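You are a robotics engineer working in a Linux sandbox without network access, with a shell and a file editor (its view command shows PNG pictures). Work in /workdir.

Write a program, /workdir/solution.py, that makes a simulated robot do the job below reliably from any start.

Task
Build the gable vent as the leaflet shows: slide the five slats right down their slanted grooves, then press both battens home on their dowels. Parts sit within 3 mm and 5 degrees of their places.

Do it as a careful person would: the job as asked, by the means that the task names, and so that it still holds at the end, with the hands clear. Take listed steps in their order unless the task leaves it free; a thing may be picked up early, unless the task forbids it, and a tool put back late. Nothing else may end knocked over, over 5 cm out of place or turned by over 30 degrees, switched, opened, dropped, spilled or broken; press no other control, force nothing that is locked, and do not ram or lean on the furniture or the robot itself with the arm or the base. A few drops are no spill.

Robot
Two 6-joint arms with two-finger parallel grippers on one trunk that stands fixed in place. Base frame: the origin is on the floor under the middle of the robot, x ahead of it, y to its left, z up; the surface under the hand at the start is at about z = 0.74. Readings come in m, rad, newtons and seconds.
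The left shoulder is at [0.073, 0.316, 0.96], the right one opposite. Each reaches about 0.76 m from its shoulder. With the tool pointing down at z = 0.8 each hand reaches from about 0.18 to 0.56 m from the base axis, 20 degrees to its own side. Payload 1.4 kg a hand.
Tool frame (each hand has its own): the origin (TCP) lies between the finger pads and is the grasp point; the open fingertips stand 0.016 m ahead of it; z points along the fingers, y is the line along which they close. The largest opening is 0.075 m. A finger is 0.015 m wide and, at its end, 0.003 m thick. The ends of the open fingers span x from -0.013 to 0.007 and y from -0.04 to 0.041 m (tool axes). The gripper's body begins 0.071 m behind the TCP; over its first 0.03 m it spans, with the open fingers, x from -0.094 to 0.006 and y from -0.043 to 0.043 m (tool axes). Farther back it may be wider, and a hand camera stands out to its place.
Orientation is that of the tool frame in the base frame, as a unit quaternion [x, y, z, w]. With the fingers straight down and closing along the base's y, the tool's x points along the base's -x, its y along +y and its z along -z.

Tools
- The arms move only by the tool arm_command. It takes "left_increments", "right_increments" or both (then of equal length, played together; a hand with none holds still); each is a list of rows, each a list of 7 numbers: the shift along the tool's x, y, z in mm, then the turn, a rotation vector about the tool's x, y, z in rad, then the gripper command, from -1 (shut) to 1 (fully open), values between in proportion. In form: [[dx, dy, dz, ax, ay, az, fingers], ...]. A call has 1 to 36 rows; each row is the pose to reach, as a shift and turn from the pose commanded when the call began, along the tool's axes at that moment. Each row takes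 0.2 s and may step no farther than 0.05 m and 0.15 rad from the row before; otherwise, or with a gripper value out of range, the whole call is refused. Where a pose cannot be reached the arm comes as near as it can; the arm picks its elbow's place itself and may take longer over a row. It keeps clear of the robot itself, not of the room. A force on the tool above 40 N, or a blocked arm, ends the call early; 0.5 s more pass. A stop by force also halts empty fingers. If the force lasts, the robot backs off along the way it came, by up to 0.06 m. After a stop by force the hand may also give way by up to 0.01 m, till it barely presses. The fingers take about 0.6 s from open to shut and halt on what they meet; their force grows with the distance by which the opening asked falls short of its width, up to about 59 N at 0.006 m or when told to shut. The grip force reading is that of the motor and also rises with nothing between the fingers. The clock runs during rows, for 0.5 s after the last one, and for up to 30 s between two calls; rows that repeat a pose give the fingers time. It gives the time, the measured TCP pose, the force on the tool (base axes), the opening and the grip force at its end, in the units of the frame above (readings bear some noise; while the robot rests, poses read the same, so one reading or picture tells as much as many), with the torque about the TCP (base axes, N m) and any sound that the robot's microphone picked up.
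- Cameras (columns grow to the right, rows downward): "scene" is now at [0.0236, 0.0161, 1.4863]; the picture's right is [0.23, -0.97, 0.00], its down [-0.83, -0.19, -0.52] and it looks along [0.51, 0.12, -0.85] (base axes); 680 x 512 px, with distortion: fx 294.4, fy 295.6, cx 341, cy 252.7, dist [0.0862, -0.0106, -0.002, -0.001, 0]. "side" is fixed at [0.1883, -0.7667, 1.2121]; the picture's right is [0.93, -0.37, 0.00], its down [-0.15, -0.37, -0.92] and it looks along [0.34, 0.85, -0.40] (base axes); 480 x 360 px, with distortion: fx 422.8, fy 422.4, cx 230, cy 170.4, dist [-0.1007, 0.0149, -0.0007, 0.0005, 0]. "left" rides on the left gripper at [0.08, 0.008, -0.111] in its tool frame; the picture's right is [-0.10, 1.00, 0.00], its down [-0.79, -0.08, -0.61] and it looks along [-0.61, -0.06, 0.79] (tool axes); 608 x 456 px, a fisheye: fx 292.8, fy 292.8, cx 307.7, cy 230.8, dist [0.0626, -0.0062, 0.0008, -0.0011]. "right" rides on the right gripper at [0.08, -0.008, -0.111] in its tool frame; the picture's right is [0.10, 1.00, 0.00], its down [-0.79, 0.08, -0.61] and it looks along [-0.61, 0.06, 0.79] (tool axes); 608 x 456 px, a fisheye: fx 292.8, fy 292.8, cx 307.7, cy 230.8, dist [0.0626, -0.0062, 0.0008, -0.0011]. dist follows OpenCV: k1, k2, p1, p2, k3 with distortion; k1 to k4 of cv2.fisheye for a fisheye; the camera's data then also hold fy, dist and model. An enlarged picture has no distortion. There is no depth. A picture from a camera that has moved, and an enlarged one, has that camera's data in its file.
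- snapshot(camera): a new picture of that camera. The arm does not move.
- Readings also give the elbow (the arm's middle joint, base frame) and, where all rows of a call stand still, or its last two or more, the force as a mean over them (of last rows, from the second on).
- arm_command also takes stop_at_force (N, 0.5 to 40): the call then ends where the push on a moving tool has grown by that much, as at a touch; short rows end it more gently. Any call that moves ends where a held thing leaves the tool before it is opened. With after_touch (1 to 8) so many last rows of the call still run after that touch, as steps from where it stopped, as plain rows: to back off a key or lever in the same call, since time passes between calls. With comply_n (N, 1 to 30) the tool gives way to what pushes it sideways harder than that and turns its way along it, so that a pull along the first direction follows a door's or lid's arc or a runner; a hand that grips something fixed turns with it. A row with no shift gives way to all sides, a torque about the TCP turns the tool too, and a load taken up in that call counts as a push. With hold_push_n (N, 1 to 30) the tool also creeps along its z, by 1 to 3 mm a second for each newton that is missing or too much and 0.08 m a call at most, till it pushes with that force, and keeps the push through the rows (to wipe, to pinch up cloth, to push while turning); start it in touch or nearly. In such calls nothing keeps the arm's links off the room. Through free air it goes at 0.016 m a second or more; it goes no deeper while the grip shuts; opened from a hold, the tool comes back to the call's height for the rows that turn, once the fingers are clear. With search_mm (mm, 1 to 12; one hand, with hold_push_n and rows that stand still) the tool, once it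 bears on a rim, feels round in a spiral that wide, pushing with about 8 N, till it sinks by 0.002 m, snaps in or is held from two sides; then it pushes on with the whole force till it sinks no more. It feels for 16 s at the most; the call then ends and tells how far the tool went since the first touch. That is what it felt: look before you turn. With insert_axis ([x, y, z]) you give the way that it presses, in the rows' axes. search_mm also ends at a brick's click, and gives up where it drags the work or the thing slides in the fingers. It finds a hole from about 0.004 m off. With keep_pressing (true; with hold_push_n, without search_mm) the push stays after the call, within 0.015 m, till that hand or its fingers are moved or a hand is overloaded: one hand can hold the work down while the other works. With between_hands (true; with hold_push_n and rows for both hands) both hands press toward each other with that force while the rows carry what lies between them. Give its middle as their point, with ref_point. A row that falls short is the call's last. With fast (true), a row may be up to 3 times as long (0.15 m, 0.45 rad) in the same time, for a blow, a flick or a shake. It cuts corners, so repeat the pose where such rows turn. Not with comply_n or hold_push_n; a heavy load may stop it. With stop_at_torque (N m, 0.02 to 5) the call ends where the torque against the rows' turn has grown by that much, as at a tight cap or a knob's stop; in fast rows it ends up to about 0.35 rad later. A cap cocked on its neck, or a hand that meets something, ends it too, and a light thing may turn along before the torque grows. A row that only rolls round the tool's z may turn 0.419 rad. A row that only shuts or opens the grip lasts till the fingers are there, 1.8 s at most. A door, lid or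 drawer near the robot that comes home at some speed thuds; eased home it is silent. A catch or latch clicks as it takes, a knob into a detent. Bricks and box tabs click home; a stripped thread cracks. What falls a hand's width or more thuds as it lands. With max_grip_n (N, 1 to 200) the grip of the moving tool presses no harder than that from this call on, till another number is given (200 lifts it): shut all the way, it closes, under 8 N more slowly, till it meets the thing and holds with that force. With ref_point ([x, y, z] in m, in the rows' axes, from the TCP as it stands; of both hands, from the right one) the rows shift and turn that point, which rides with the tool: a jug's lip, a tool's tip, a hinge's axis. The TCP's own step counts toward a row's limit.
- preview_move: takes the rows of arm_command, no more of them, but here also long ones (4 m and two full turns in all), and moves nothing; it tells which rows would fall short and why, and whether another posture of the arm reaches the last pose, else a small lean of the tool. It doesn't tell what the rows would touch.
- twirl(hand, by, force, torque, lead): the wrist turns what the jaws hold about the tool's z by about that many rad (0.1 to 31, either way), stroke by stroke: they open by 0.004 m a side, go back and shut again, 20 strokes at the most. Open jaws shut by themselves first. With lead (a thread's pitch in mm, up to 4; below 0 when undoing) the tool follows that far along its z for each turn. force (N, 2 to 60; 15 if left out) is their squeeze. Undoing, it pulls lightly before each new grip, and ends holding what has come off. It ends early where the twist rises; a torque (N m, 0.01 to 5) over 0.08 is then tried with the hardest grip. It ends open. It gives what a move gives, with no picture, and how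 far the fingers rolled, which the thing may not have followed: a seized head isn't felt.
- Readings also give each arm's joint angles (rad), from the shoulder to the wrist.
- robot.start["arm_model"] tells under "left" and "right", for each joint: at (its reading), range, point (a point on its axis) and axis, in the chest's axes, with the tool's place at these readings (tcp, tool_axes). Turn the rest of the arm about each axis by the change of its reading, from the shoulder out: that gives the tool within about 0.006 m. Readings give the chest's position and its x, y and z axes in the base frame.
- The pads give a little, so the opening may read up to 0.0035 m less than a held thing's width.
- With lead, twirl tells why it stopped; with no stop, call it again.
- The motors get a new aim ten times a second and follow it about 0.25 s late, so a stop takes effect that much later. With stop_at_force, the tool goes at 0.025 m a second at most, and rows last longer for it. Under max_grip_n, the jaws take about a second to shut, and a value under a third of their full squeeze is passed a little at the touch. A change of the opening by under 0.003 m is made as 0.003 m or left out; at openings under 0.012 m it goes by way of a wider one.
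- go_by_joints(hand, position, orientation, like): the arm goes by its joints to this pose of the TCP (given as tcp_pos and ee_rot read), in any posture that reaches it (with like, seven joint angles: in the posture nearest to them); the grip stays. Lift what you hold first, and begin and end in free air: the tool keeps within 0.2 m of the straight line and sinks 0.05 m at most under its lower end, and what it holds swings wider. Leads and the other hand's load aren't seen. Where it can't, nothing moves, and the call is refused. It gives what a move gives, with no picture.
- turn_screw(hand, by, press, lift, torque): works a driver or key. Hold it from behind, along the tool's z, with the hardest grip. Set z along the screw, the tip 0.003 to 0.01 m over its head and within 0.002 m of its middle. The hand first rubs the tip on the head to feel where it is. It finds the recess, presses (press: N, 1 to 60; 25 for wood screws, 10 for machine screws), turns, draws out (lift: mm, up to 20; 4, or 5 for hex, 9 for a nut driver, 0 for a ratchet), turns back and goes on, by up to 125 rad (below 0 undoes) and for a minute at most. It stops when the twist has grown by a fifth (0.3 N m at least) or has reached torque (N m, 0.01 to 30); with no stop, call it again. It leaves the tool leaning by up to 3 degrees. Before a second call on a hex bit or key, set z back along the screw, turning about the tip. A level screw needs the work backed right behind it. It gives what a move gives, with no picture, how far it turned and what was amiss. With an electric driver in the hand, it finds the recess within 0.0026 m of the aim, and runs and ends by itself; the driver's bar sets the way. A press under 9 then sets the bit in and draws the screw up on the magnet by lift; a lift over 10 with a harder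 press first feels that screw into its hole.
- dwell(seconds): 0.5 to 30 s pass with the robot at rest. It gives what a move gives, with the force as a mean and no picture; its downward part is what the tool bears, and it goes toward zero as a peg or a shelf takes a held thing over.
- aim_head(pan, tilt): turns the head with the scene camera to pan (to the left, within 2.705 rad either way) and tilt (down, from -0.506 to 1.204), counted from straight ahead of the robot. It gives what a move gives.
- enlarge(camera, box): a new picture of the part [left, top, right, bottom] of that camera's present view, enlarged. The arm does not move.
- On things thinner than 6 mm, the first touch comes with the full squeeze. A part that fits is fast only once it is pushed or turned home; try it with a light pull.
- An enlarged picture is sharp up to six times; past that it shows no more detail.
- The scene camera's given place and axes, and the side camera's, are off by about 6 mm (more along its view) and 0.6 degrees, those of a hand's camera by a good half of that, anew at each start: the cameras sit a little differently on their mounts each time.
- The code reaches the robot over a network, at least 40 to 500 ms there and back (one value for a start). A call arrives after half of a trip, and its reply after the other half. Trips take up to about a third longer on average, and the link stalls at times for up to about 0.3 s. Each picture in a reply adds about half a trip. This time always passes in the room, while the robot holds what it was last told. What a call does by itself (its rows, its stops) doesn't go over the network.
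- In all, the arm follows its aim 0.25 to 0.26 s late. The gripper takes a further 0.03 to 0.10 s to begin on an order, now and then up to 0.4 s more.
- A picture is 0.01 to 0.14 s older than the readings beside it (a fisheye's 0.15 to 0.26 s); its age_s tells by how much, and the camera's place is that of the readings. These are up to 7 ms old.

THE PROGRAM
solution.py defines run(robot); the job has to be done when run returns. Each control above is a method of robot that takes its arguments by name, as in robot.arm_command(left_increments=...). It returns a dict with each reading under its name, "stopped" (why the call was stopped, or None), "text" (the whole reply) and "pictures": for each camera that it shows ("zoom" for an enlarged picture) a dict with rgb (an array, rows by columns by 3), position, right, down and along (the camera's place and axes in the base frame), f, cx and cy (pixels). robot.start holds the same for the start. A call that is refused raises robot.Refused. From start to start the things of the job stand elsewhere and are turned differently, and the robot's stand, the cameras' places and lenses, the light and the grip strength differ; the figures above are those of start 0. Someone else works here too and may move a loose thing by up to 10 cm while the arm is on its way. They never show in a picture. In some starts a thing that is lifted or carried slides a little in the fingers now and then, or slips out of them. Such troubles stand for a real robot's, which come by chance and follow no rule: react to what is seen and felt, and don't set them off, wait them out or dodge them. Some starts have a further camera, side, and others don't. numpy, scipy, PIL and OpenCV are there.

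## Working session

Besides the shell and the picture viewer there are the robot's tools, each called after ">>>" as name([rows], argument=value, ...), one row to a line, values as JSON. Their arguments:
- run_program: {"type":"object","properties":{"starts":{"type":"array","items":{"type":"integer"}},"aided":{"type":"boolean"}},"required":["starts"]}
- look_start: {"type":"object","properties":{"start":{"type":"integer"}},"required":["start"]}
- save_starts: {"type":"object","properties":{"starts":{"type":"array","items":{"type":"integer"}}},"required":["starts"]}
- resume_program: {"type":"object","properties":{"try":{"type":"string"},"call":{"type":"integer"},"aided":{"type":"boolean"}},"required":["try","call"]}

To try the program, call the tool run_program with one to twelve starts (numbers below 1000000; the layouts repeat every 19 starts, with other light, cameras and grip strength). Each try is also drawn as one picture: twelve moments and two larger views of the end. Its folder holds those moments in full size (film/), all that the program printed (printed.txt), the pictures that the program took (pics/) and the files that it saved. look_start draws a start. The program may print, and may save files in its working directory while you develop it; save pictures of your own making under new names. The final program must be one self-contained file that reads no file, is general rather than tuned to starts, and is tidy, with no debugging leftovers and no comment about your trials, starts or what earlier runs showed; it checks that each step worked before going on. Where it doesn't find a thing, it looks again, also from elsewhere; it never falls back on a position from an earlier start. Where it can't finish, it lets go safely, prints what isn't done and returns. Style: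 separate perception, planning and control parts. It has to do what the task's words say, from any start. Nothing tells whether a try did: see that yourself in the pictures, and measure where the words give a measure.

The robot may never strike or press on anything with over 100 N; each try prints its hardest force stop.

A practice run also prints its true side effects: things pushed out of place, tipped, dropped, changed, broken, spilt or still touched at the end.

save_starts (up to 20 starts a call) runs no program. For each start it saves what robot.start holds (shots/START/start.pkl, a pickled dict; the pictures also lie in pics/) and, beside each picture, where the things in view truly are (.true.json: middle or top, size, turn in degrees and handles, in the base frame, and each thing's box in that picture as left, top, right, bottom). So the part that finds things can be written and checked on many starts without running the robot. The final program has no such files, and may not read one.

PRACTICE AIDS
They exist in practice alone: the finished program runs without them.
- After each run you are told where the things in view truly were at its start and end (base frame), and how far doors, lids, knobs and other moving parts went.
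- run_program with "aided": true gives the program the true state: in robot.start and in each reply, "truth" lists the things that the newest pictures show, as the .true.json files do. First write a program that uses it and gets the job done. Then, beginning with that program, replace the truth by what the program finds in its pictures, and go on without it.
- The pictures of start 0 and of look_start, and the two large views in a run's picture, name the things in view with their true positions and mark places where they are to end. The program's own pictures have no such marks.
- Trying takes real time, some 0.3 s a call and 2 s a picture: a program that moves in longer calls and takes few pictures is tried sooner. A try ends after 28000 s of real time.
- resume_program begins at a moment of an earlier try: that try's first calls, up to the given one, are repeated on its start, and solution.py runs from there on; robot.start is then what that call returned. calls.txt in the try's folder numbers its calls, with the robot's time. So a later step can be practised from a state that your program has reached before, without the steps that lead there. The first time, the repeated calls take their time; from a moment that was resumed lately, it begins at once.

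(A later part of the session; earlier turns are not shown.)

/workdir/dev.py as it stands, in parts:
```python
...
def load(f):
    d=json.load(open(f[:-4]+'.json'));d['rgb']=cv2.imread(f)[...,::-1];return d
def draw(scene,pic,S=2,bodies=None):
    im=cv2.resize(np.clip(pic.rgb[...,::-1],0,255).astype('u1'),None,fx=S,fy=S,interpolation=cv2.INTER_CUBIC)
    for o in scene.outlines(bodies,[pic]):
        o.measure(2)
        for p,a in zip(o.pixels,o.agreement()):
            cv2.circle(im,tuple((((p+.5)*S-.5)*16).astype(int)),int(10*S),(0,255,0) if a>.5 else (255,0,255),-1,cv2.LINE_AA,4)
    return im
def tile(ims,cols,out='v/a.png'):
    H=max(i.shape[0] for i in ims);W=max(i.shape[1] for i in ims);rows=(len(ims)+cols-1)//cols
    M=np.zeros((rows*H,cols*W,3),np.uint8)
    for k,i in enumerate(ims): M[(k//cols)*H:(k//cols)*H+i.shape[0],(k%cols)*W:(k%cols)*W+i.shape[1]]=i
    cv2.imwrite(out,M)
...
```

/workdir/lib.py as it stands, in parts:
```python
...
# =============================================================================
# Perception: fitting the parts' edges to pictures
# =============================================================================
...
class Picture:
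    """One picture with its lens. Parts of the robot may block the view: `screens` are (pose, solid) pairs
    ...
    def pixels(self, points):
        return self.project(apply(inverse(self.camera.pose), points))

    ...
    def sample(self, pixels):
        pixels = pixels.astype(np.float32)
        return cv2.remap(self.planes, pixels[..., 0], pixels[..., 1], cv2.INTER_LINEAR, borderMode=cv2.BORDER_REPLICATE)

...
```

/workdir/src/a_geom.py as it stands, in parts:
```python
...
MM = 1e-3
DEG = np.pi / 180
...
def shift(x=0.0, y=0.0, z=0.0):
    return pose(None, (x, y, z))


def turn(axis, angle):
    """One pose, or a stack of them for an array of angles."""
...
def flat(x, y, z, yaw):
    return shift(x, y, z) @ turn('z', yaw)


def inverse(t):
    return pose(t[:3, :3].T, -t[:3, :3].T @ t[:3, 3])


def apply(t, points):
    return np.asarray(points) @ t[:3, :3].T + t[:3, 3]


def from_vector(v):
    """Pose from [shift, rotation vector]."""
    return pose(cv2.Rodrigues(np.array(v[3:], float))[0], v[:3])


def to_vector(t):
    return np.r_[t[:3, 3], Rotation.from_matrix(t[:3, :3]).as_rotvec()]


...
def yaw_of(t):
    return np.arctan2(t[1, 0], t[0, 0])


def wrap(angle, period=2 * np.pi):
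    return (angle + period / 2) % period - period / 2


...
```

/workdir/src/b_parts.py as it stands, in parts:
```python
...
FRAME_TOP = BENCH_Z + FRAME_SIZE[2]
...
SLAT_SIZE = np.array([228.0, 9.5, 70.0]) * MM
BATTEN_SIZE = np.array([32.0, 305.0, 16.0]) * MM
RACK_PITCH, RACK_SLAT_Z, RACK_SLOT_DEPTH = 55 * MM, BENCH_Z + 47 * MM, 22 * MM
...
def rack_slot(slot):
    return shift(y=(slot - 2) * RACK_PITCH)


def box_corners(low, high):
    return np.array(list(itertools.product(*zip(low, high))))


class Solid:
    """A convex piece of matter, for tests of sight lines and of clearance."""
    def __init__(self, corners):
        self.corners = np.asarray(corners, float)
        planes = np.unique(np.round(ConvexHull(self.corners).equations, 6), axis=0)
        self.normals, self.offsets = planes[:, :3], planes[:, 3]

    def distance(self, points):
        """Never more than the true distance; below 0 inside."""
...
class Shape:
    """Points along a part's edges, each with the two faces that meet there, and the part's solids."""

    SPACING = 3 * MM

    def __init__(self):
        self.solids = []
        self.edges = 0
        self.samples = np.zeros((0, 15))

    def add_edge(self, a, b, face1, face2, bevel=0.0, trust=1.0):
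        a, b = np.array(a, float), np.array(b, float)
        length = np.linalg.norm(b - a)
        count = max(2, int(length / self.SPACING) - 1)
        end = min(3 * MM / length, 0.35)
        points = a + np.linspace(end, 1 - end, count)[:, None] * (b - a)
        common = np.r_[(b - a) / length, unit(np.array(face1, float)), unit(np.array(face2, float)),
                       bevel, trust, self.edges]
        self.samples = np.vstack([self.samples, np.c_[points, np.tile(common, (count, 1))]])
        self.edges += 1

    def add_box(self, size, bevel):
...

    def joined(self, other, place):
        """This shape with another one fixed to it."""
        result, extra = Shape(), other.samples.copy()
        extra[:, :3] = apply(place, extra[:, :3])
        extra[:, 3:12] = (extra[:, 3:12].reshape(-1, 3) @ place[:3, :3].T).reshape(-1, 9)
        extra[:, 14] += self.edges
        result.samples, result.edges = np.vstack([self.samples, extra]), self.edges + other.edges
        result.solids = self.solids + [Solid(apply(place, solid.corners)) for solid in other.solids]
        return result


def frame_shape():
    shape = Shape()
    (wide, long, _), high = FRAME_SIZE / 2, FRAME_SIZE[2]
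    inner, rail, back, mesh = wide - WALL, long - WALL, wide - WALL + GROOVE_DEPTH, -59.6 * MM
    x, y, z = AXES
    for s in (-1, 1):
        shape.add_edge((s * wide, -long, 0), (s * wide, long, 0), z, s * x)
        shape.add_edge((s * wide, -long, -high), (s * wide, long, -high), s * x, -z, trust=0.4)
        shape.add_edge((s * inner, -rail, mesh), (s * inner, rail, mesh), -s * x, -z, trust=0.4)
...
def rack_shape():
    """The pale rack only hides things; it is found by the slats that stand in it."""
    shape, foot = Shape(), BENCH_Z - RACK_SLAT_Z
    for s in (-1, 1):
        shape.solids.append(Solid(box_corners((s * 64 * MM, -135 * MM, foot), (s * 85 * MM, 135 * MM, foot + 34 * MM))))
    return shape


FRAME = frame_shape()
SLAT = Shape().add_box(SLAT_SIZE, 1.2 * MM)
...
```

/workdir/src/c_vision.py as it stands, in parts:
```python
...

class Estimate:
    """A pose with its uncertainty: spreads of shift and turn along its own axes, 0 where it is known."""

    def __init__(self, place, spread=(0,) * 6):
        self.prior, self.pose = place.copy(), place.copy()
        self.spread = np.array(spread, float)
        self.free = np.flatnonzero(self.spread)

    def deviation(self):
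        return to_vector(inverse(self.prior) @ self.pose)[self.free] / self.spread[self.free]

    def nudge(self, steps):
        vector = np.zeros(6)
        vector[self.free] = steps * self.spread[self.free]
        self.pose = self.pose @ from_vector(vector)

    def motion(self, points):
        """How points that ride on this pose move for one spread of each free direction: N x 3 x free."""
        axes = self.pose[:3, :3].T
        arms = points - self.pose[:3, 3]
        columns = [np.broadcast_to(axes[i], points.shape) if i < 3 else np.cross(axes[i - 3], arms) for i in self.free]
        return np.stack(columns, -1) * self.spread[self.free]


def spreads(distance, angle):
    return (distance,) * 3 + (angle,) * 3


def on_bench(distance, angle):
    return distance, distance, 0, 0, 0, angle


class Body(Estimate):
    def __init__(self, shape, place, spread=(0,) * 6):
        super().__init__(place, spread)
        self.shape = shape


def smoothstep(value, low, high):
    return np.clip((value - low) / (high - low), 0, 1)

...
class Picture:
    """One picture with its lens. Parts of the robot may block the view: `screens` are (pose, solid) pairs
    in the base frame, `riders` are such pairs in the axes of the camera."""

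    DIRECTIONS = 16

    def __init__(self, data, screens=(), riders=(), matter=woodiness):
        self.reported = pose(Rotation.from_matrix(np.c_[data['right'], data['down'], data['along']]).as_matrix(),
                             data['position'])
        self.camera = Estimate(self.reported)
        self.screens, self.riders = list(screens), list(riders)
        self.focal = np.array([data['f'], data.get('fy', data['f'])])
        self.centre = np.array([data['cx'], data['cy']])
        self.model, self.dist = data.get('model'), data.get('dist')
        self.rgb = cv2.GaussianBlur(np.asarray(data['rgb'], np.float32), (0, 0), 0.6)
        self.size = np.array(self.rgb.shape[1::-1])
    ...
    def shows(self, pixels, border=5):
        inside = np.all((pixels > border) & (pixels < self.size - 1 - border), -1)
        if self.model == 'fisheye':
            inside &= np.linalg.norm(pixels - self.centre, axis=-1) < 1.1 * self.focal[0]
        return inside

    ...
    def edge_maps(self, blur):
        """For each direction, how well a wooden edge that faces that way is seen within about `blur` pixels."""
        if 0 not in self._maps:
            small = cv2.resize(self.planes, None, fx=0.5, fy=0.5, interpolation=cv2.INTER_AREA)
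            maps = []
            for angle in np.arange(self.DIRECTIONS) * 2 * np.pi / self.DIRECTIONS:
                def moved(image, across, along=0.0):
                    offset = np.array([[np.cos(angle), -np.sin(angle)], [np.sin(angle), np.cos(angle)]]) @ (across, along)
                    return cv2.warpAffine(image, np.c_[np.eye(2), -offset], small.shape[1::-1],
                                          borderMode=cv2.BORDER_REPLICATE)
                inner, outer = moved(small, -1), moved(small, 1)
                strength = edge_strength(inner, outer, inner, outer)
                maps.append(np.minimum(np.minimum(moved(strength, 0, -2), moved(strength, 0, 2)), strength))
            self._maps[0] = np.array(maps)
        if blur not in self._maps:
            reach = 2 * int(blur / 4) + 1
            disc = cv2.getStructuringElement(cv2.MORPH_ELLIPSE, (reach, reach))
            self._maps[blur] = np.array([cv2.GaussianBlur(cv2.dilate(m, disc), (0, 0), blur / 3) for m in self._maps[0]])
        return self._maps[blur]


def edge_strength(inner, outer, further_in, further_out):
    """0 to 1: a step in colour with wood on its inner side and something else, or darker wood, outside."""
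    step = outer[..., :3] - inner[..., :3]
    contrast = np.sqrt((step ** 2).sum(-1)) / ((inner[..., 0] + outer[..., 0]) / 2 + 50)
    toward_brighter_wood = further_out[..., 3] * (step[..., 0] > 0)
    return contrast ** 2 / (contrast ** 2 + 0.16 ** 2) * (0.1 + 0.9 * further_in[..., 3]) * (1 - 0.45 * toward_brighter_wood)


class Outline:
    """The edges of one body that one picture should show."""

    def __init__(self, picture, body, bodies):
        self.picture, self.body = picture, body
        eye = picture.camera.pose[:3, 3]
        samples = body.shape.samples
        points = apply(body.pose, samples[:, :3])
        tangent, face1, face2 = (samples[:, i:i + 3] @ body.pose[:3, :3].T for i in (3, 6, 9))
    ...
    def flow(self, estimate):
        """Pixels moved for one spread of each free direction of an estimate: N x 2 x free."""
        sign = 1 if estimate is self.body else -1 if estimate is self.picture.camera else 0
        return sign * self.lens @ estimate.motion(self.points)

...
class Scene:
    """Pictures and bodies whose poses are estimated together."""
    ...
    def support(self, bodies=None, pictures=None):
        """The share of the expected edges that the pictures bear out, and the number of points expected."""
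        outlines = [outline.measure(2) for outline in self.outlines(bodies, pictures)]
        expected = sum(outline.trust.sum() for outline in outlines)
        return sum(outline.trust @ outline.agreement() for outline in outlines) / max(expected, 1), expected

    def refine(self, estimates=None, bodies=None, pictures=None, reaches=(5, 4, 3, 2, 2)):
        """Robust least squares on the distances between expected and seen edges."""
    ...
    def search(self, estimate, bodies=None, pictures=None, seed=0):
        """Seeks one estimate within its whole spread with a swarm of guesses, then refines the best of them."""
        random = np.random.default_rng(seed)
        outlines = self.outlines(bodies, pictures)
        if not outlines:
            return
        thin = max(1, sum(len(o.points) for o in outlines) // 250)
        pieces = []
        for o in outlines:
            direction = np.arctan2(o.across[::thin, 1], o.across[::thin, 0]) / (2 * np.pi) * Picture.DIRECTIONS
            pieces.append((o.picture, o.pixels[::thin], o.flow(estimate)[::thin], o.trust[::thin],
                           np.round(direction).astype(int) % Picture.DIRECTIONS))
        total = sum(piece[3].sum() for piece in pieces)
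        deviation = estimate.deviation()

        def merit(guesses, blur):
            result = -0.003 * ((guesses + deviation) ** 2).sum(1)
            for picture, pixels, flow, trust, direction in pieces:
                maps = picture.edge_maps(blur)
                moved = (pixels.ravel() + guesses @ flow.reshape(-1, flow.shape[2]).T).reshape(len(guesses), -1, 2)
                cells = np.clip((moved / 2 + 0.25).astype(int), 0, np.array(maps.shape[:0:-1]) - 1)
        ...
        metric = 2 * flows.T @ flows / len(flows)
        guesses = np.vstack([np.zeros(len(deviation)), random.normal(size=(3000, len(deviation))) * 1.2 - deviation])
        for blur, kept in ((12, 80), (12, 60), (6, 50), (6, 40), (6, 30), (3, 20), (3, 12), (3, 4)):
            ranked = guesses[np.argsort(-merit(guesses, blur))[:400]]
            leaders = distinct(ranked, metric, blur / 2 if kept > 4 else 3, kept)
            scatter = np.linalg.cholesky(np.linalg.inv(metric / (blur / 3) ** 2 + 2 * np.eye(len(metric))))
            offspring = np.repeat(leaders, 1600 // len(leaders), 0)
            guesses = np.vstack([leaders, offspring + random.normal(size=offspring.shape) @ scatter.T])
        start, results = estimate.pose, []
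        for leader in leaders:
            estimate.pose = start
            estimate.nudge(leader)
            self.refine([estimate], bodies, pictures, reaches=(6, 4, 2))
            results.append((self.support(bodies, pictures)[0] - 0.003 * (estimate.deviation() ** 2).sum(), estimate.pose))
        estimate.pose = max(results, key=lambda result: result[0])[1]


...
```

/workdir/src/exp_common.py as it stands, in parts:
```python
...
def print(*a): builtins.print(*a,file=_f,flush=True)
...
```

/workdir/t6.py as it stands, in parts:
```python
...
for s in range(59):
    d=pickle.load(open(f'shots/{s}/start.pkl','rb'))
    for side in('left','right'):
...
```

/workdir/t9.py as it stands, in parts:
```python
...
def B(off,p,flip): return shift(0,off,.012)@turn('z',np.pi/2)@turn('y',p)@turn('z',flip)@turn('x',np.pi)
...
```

```bash
cd /workdir; cat > t10.py <<'E'
from dev import *
ims=[]
for s in range(19):
    d=pickle.load(open(f'shots/{s}/start.pkl','rb'));p=Picture(d['pictures']['scene'])
    X,Y=np.meshgrid(np.arange(1.0,.1,-.004),np.arange(.9,-.9,-.004),indexing='ij')
    im=p.sample(p.pixels(np.stack([X,Y,X*0+.74],-1)))[...,2::-1].astype('u1').copy()
    for x in(.2,.25,.3,.7,.75): cv2.line(im,(0,int((1-x)/.004)),(450,int((1-x)/.004)),(255,255,0) if x in(.25,.75) else (255,0,0),1)
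    cv2.putText(im,str(s),(5,20),0,.7,(0,255,255),2);ims.append(im)
tile(ims,4)
E
python3 t10.py
```

```text
(no output)
```

View /workdir/v/a.png

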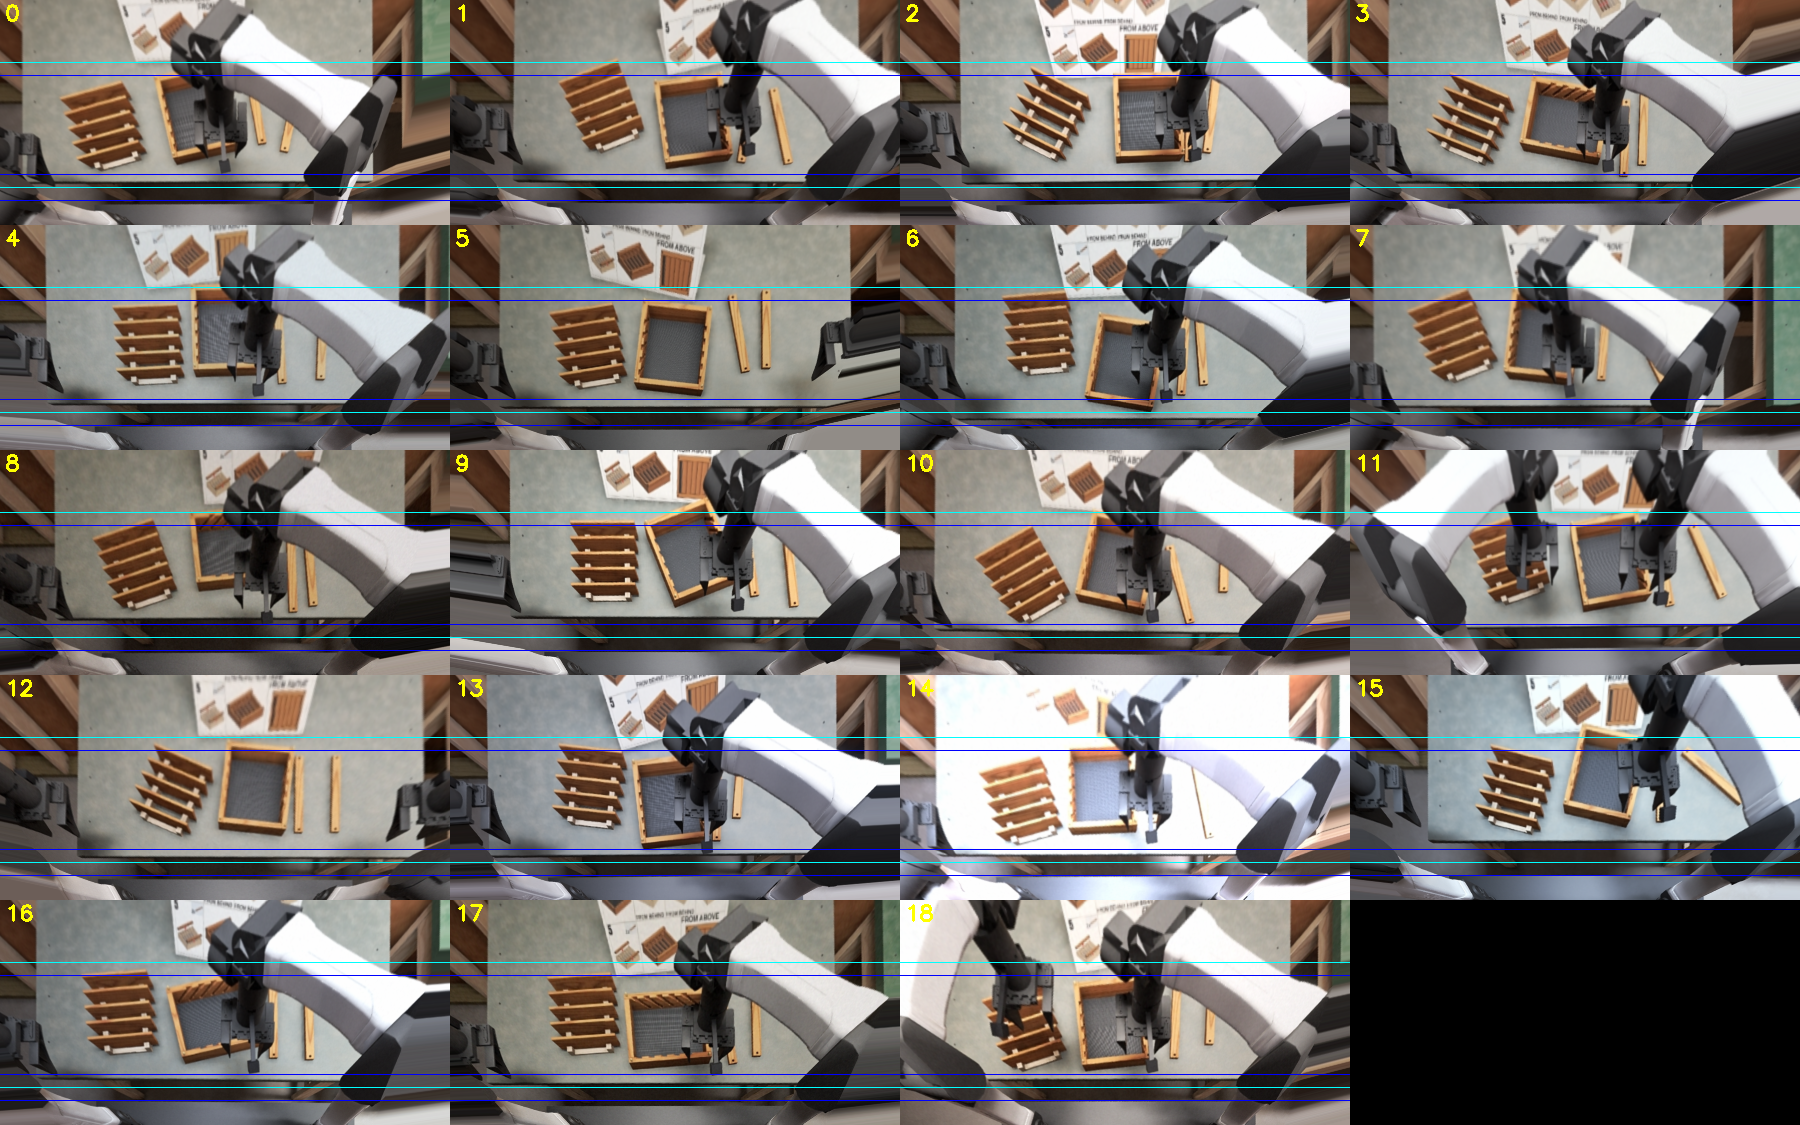

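```bash
cd /workdir
python3 - <<'E'
s=open('src/c_vision.py').read()
a=s.index("class Estimate:");b=s.index("def spreads")
s=s[:a]+'''class Estimate:
    """A pose with its uncertainty: spreads of shift and turn along its own axes, 0 where it is known.
    It may ride on another estimate, its base; `local` is then given in the axes of that one."""

    def __init__(self, local, spread=(0,) * 6, base=None):
        self.base, self.local = base, local.copy()
        self.loosen(spread)

    @property
    def pose(self):
        return self.local if self.base is None else self.base.pose @ self.local

    def loosen(self, spread):
        self.prior, self.spread = self.local.copy(), np.array(spread, float)
        self.free, self.doubt = np.flatnonzero(self.spread), self.spread
        return self

    def attach(self, base):
        """Rides on another base from now on, without moving."""
        self.local, self.base = self.pose if base is None else inverse(base.pose) @ self.pose, base
        return self.loosen(self.spread)

    def rides_on(self, other):
        return self is other or (self.base is not None and self.base.rides_on(other))

    def deviation(self):
        return to_vector(inverse(self.prior) @ self.local)[self.free] / self.spread[self.free]

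    def nudge(self, steps):
        vector = np.zeros(6)
        vector[self.free] = steps * self.spread[self.free]
        self.local = self.local @ from_vector(vector)

    def motion(self, points):
        """How points that ride on this pose move for one spread of each free direction: N x 3 x free."""
        place = self.pose
        axes, arms = place[:3, :3].T, points - place[:3, 3]
        columns = [np.broadcast_to(axes[i], points.shape) if i < 3 else np.cross(axes[i - 3], arms) for i in self.free]
        return np.stack(columns, -1) * self.spread[self.free]


'''+s[b:]
s=s.replace('''    def __init__(self, shape, place, spread=(0,) * 6):
        super().__init__(place, spread)''','''    def __init__(self, shape, local, spread=(0,) * 6, base=None):
        super().__init__(local, spread, base)''')
s=s.replace('''        sign = 1 if estimate is self.body else -1 if estimate is self.picture.camera else 0
''','''        sign = int(self.body.rides_on(estimate)) - int(self.picture.camera.rides_on(estimate))
''')
s=s.replace('''        start, results = estimate.pose, []
        for leader in leaders:
            estimate.pose = start''','''        start, results = estimate.local, []
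        for leader in leaders:
            estimate.local = start''')
s=s.replace(".sum(), estimate.pose))",".sum(), estimate.local))").replace("estimate.pose = max(results","estimate.local = max(results")
a=s.index("            small = cv2.resize(self.planes");b=s.index("        if blur not in self._maps")
s=s[:a]+"            self._maps[0] = direction_maps(self.planes)\n"+s[b:]
a=s.index("            reach = 2 * int(blur / 4) + 1");b=s.index("        return self._maps[blur]")
s=s[:a]+"            self._maps[blur] = widened(self._maps[0], blur)\n"+s[b:]
s=s.replace("    DIRECTIONS = 16\n\n","").replace("Picture.DIRECTIONS","DIRECTIONS")
s=s.replace('''class Estimate:''','''DIRECTIONS = 16


class Estimate:''')
s=s.replace('''class Outline:''','''def direction_maps(planes):
    """For each direction, the strength of straight edges that face that way, at half the size."""
    small = cv2.resize(planes, None, fx=0.5, fy=0.5, interpolation=cv2.INTER_AREA)

    def moved(image, angle, across, along=0.0):
        offset = turn('z', angle)[:2, :2] @ (across, along)
        return cv2.warpAffine(image, np.c_[np.eye(2), -offset], small.shape[1::-1], borderMode=cv2.BORDER_REPLICATE)

    maps = []
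    for angle in np.arange(DIRECTIONS) * 2 * np.pi / DIRECTIONS:
        inner, outer = moved(small, angle, -1), moved(small, angle, 1)
        strength = edge_strength(inner, outer, inner, outer)
        maps.append(np.minimum(np.minimum(moved(strength, angle, 0, -2), moved(strength, angle, 0, 2)), strength))
    return np.array(maps)


def widened(maps, blur):
    reach = 2 * int(blur / 4) + 1
    disc = cv2.getStructuringElement(cv2.MORPH_ELLIPSE, (reach, reach))
    return np.array([cv2.GaussianBlur(cv2.dilate(layer, disc), (0, 0), blur / 3) for layer in maps])


def direction_index(vectors):
    return np.round(np.arctan2(vectors[:, 1], vectors[:, 0]) / (2 * np.pi) * DIRECTIONS).astype(int) % DIRECTIONS


class Outline:''')
a=s.index("        pieces = []");b=s.index("        total = sum(")
s=s[:a]+'''        pieces = [(o.picture, o.pixels[::thin], o.flow(estimate)[::thin], o.trust[::thin], direction_index(o.across[::thin]))
                  for o in outlines]
'''+s[b:]
s+='''

class PlanView:
    """The edges that pictures show in one level plane, as seen from straight above."""

    CELL = 2.5 * MM

    def __init__(self, pictures, height, low, high, known):
        self.low = np.array(low)
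        xs, ys = (np.arange(a - self.CELL / 4, b, self.CELL / 2) for a, b in zip(low, high))
        grid = np.stack([*np.meshgrid(xs[:len(xs) // 2 * 2], ys[:len(ys) // 2 * 2]), ], -1)
        grid = np.dstack([grid, np.full(grid.shape[:2], height)])
        best, seen = 0.0, False
        for picture in pictures:
            pixels = picture.pixels(grid)
            visible = picture.shows(pixels[::2, ::2]) & ~self._explained(picture, pixels[::2, ::2], known)
            best = np.maximum(best, direction_maps(picture.sample(pixels)) * visible)
            seen = seen | visible
        self.maps = widened(np.maximum(best, 0.15 * ~seen).astype(np.float32), 5)

    @staticmethod
    def _explained(picture, pixels, known):
        """Where the picture shows bodies that are known already."""
        covered = np.zeros(picture.size[::-1], np.uint8)
        for body in known:
            for solid in body.shape.solids:
                hull = picture.pixels(apply(body.pose, solid.rim))
                cv2.fillConvexPoly(covered, cv2.convexHull(np.clip(hull, -9999, 9999).astype(np.int32)), 1)
        pixels = pixels.astype(np.float32)
        return cv2.remap(cv2.dilate(covered, np.ones((3, 3))), pixels[..., 0], pixels[..., 1], cv2.INTER_NEAREST) > 0

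    def matches(self, points, outward, count):
        """The best (x, y, yaw) for an outline that looks much the same after half a turn."""
        pad = int(np.hypot(*np.abs(points).max(0)) / self.CELL) + 2
        padded = np.pad(self.maps, ((0, 0), (pad, pad), (pad, pad)))
        rows, columns = self.maps.shape[1:]
        yaws = np.arange(0, 180, 3) * DEG
        scores = np.zeros((len(yaws), (rows + 1) // 2, (columns + 1) // 2), np.float32)
        for score, rotation in zip(scores, turn('z', yaws)[:, :2, :2]):
            cells = np.round(points @ rotation.T / self.CELL).astype(int) + pad
            for (column, row), direction in zip(cells, direction_index(outward @ rotation.T)):
                score += padded[direction, row:row + rows:2, column:column + columns:2]
        found = []
        for _ in range(count):
            k, row, column = np.unravel_index(np.argmax(scores), scores.shape)
            found.append((*(self.low + 2 * self.CELL * np.array([column, row])), yaws[k]))
            scores[np.abs(wrap(yaws - yaws[k], np.pi)) < 10 * DEG, max(row - 3, 0):row + 4, max(column - 3, 0):column + 4] = 0
        return found


def top_outline(root, bodies):
    """Height, points and outward directions of the topmost level edges of bodies, in the level axes of `root`."""
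    level = inverse(flat(*root.pose[:2, 3], 0.0, yaw_of(root.pose)))
    rows = []
    for body in bodies:
        place, samples = level @ body.pose, body.shape.samples
        face1, face2 = (samples[:, i:i + 3] @ place[:3, :3].T for i in (6, 9))
        outward = np.where(face1[:, 2:] > 0.9, face2, face1)
        rows.append(np.c_[apply(place, samples[:, :3]), outward[:, :2]][np.maximum(face1[:, 2], face2[:, 2]) > 0.9])
    rows = np.vstack(rows)
    height = np.median(rows[:, 2])
    rows = rows[np.abs(rows[:, 2] - height) < 4 * MM]
    rows = rows[np.linspace(0, len(rows) - 1, 90).astype(int)]
    return height, rows[:, :2], rows[:, 3:]
'''
s=s.replace('''        grid = np.stack([*np.meshgrid(xs[:len(xs) // 2 * 2], ys[:len(ys) // 2 * 2]), ], -1)
        grid = np.dstack([grid, np.full(grid.shape[:2], height)])
''','''        grid = np.stack(np.meshgrid(xs[:len(xs) // 2 * 2], ys[:len(ys) // 2 * 2], [height]), -1)[:, :, 0]
''')
open('src/c_vision.py','w').write(s)
s=open('src/b_parts.py').read()
s=s.replace('''        self.normals, self.offsets = planes[:, :3], planes[:, 3]
''','''        self.normals, self.offsets = planes[:, :3], planes[:, 3]
        self.rim = np.vstack([self.corners, [(a + b) / 2 for a, b in itertools.combinations(self.corners, 2)]])
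''')
a=s.index('''    def joined(self''');b=s.index("def frame_shape")
s=s[:a].rstrip()+"\n\n\n"+s[b:]
a=s.index("FRAME = frame_shape()")
s=s[:a]+'''def finger_shape():
    """The outline of the fully open fingers, as the hand's own camera sees it."""
    shape = Shape(spacing=1 * MM)
    for s in (-1, 1):
        tip, kink, knuckle, toe, heel = np.array([(7.2, 39.3, 17.6), (7.9, 44.3, -13.9), (8.4, 55.7, -42.5),
                                                  (-2.9, 37.5, 18.6), (-42.3, 38.0, -35.0)]) * (1, s, 1) * MM
        shape.add_edge(tip, kink, (1, 0, 0), (0, s, 0))
        shape.add_edge(kink, knuckle, (1, 0, 0), (0, s, 0))
        shape.add_edge(toe, heel, (0, -s, 0), (-0.83, 0, 0.56))
    return shape


def gripper_solids(opening):
    """Body, wrist, camera and fingers in the tool's axes."""
    solids = [Solid(box_corners((-95, -45, -112), (8, 45, -71)) * MM),
              Solid(box_corners((-78, -34, -200), (-10, 34, -112)) * MM),
              Solid(box_corners((-10, -20, -165), (100, 20, -113)) * MM),
              Solid(box_corners((-70, -opening / MM / 2, -71), (8, opening / MM / 2, -55)) * MM)]
    sections = ((17, -5, 3), (-14, -28, 7), (-45, -51, 20), (-71, -70, 22))
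    for s in (-1, 1):
        for pair in zip(sections, sections[1:]):
            solids.append(Solid([(x * MM, s * (opening / 2 + y * MM), z * MM) for z, heel, thick in pair
                                 for x in (heel, 8) for y in (0, thick)]))
    return solids


FRAME = frame_shape()
SLAT = Shape().add_box(SLAT_SIZE, 1.2 * MM)
BATTEN = Shape().add_box(BATTEN_SIZE, 1.2 * MM)
RACK = rack_shape()
FINGERS = finger_shape()
'''
s=s.replace('''    SPACING = 3 * MM

    def __init__(self):
''','''    def __init__(self, spacing=3 * MM):
        self.spacing = spacing
''').replace("self.SPACING","self.spacing")
open('src/b_parts.py','w').write(s)
E
cat > t11.py <<'E'
from dev import *
import sys
def find(root,riders,pics,known,low,high,thr=None):
    h,pts,out=top_outline(root,riders);t0=time.time()
    V=PlanView(pics,h,low,high,known);M=V.matches(pts,out,5);t1=time.time()
    sc=Scene(pics,known+riders+([root] if root not in riders else []));res=[];z=root.pose[2,3]
    for x,y,yaw in M:
        for half in((0,np.pi) if root.shape is FRAME else (0,)):
            root.local=flat(x,y,z,yaw+half);root.loosen(on_bench(.006,2*DEG));sc.refine([root],riders,reaches=(8,5,3,2));res.append((sc.support(riders)[0],root.local))
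    print('  ',np.array([r[0] for r in res]),'%.1f %.1f'%(t1-t0,time.time()-t1),end=' ')
    s,root.local=max(res,key=lambda r:r[0]);root.loosen(on_bench(.01,2*DEG));print(root.local[:2,3].round(3),round(yaw_of(root.local)/DEG,1));return s
ims=[]
for run in ('011_start0','011_start8','011_start14','012_start1','012_start3','012_start28'):
    log=pickle.load(open(f'runs/{run}/log.pkl','rb'));print(run)
    ps=[Picture(l[2]['pictures']['zoom']) for l in log[1:4]];cam=Estimate(ps[0].reported,spreads(.006,.6*DEG))
    for p in ps:p.camera=cam
    lo,hi=(.22,-.75),(.82,.75)
    F=Body(FRAME,shift(z=FRAME_TOP));K=Body(RACK,shift(z=RACK_SLAT_Z));S=[Body(SLAT,rack_slot(i),base=K) for i in range(5)];B=[Body(BATTEN,shift(z=.748)) for i in range(2)]
    find(F,[F],ps,[],lo,hi);Scene(ps,[F]).refine([F,cam])
    find(K,S,ps,[F],lo,hi);known=[F,K]+S;Scene(ps,known).refine([F,K,cam])
    for b in B: find(b,[b],ps,known,lo,hi);known.append(b)
    sc=Scene(ps,known);sc.refine([F,K,cam]+B);print('  ',[round(sc.support(x)[0],2) for x in([F],S,B[:1],B[1:])])
    if '14' in run: ims+=[draw(sc,p,1) for p in ps]
tile(ims,3)
E
python3 t11.py
```

```text
011_start0
   [0.89 0.95 0.39 0.6  0.44 0.47 0.45 0.44 0.47 0.46] 0.6 0.5 [0.52 0.1 ] -76.9
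   [0.94 0.67 0.73 0.74 0.78] 0.5 0.4 [0.47 0.45] 105.7
   [0.96 0.95 0.85 0.85 0.86] 0.5 0.2 [ 0.54 -0.26] 78.3
   [0.95 0.85 0.81 0.73 0.74] 0.5 0.2 [ 0.57 -0.12] 100.4
   [np.float64(0.95), np.float64(0.94), np.float64(0.96), np.float64(0.95)]
011_start8
   [0.8  0.76 0.43 0.43 0.4  0.41 0.43 0.41 0.39 0.37] 0.5 0.5 [ 0.57 -0.03] 6.3
   [0.94 0.6  0.53 0.52 0.57] 0.5 0.4 [0.51 0.34] 108.3
   [0.95 0.95 0.83 0.87 0.83] 0.5 0.1 [ 0.5  -0.26] 92.1
   [0.95 0.83 0.81 0.79 0.75] 0.5 0.1 [ 0.52 -0.33] 94.7
   [np.float64(0.94), np.float64(0.94), np.float64(0.95), np.float64(0.95)]
011_start14
   [0.63 0.66 0.41 0.38 0.29 0.28 0.35 0.36 0.34 0.36] 0.5 0.6 [0.52 0.09] -87.5
   [0.85 0.49 0.71 0.48 0.53] 0.5 0.5 [0.47 0.39] 105.3
   [0.67 0.67 0.59 0.63 0.61] 0.5 0.2 [ 0.49 -0.3 ] 101.3
   [0.67 0.61 0.57 0.54 0.3 ] 0.6 0.2 [ 0.56 -0.12] 84.7
   [np.float64(0.73), np.float64(0.85), np.float64(0.67), np.float64(0.67)]
012_start1
   [0.6  0.63 0.36 0.4  0.4  0.39 0.41 0.42 0.39 0.38] 0.6 0.5 [ 0.49 -0.06] -82.0
   [0.95 0.7  0.67 0.72 0.67] 0.5 0.6 [0.55 0.27] 112.3
   [0.95 0.88 0.98 0.74 0.79] 0.6 0.2 [ 0.5  -0.42] 101.5
   [0.95 0.88 0.74 0.79 0.74] 0.7 0.2 [ 0.51 -0.29] 81.2
   [np.float64(0.96), np.float64(0.95), np.float64(0.98), np.float64(0.95)]
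012_start3
   [0.36 0.61 0.41 0.29 0.39 0.42 0.36 0.35 0.33 0.32] 0.8 0.5 [0.49 0.03] -10.9
   [0.97 0.76 0.57 0.62 0.79] 0.7 0.5 [0.5  0.39] 68.0
   [0.97 0.9  0.95 0.86 0.86] 0.6 0.2 [ 0.5  -0.28] 88.2
   [0.95 0.86 0.91 0.79 0.91] 0.6 0.2 [ 0.45 -0.2 ] 88.2
   [np.float64(0.95), np.float64(0.97), np.float64(0.97), np.float64(0.95)]
012_start28
   [0.74 0.8  0.44 0.38 0.36 0.35 0.45 0.46 0.42 0.45] 0.7 0.6 [ 0.55 -0.06] -68.8
   [0.92 0.68 0.63 0.72 0.63] 0.7 0.6 [0.53 0.25] 90.3
   [0.98 0.97 0.84 0.83 0.89] 0.7 0.1 [ 0.56 -0.3 ] 98.2
   [0.97 0.84 0.83 0.77 0.76] 0.7 0.1 [ 0.52 -0.46] 95.8
   [np.float64(0.95), np.float64(0.92), np.float64(0.98), np.float64(0.97)]
```

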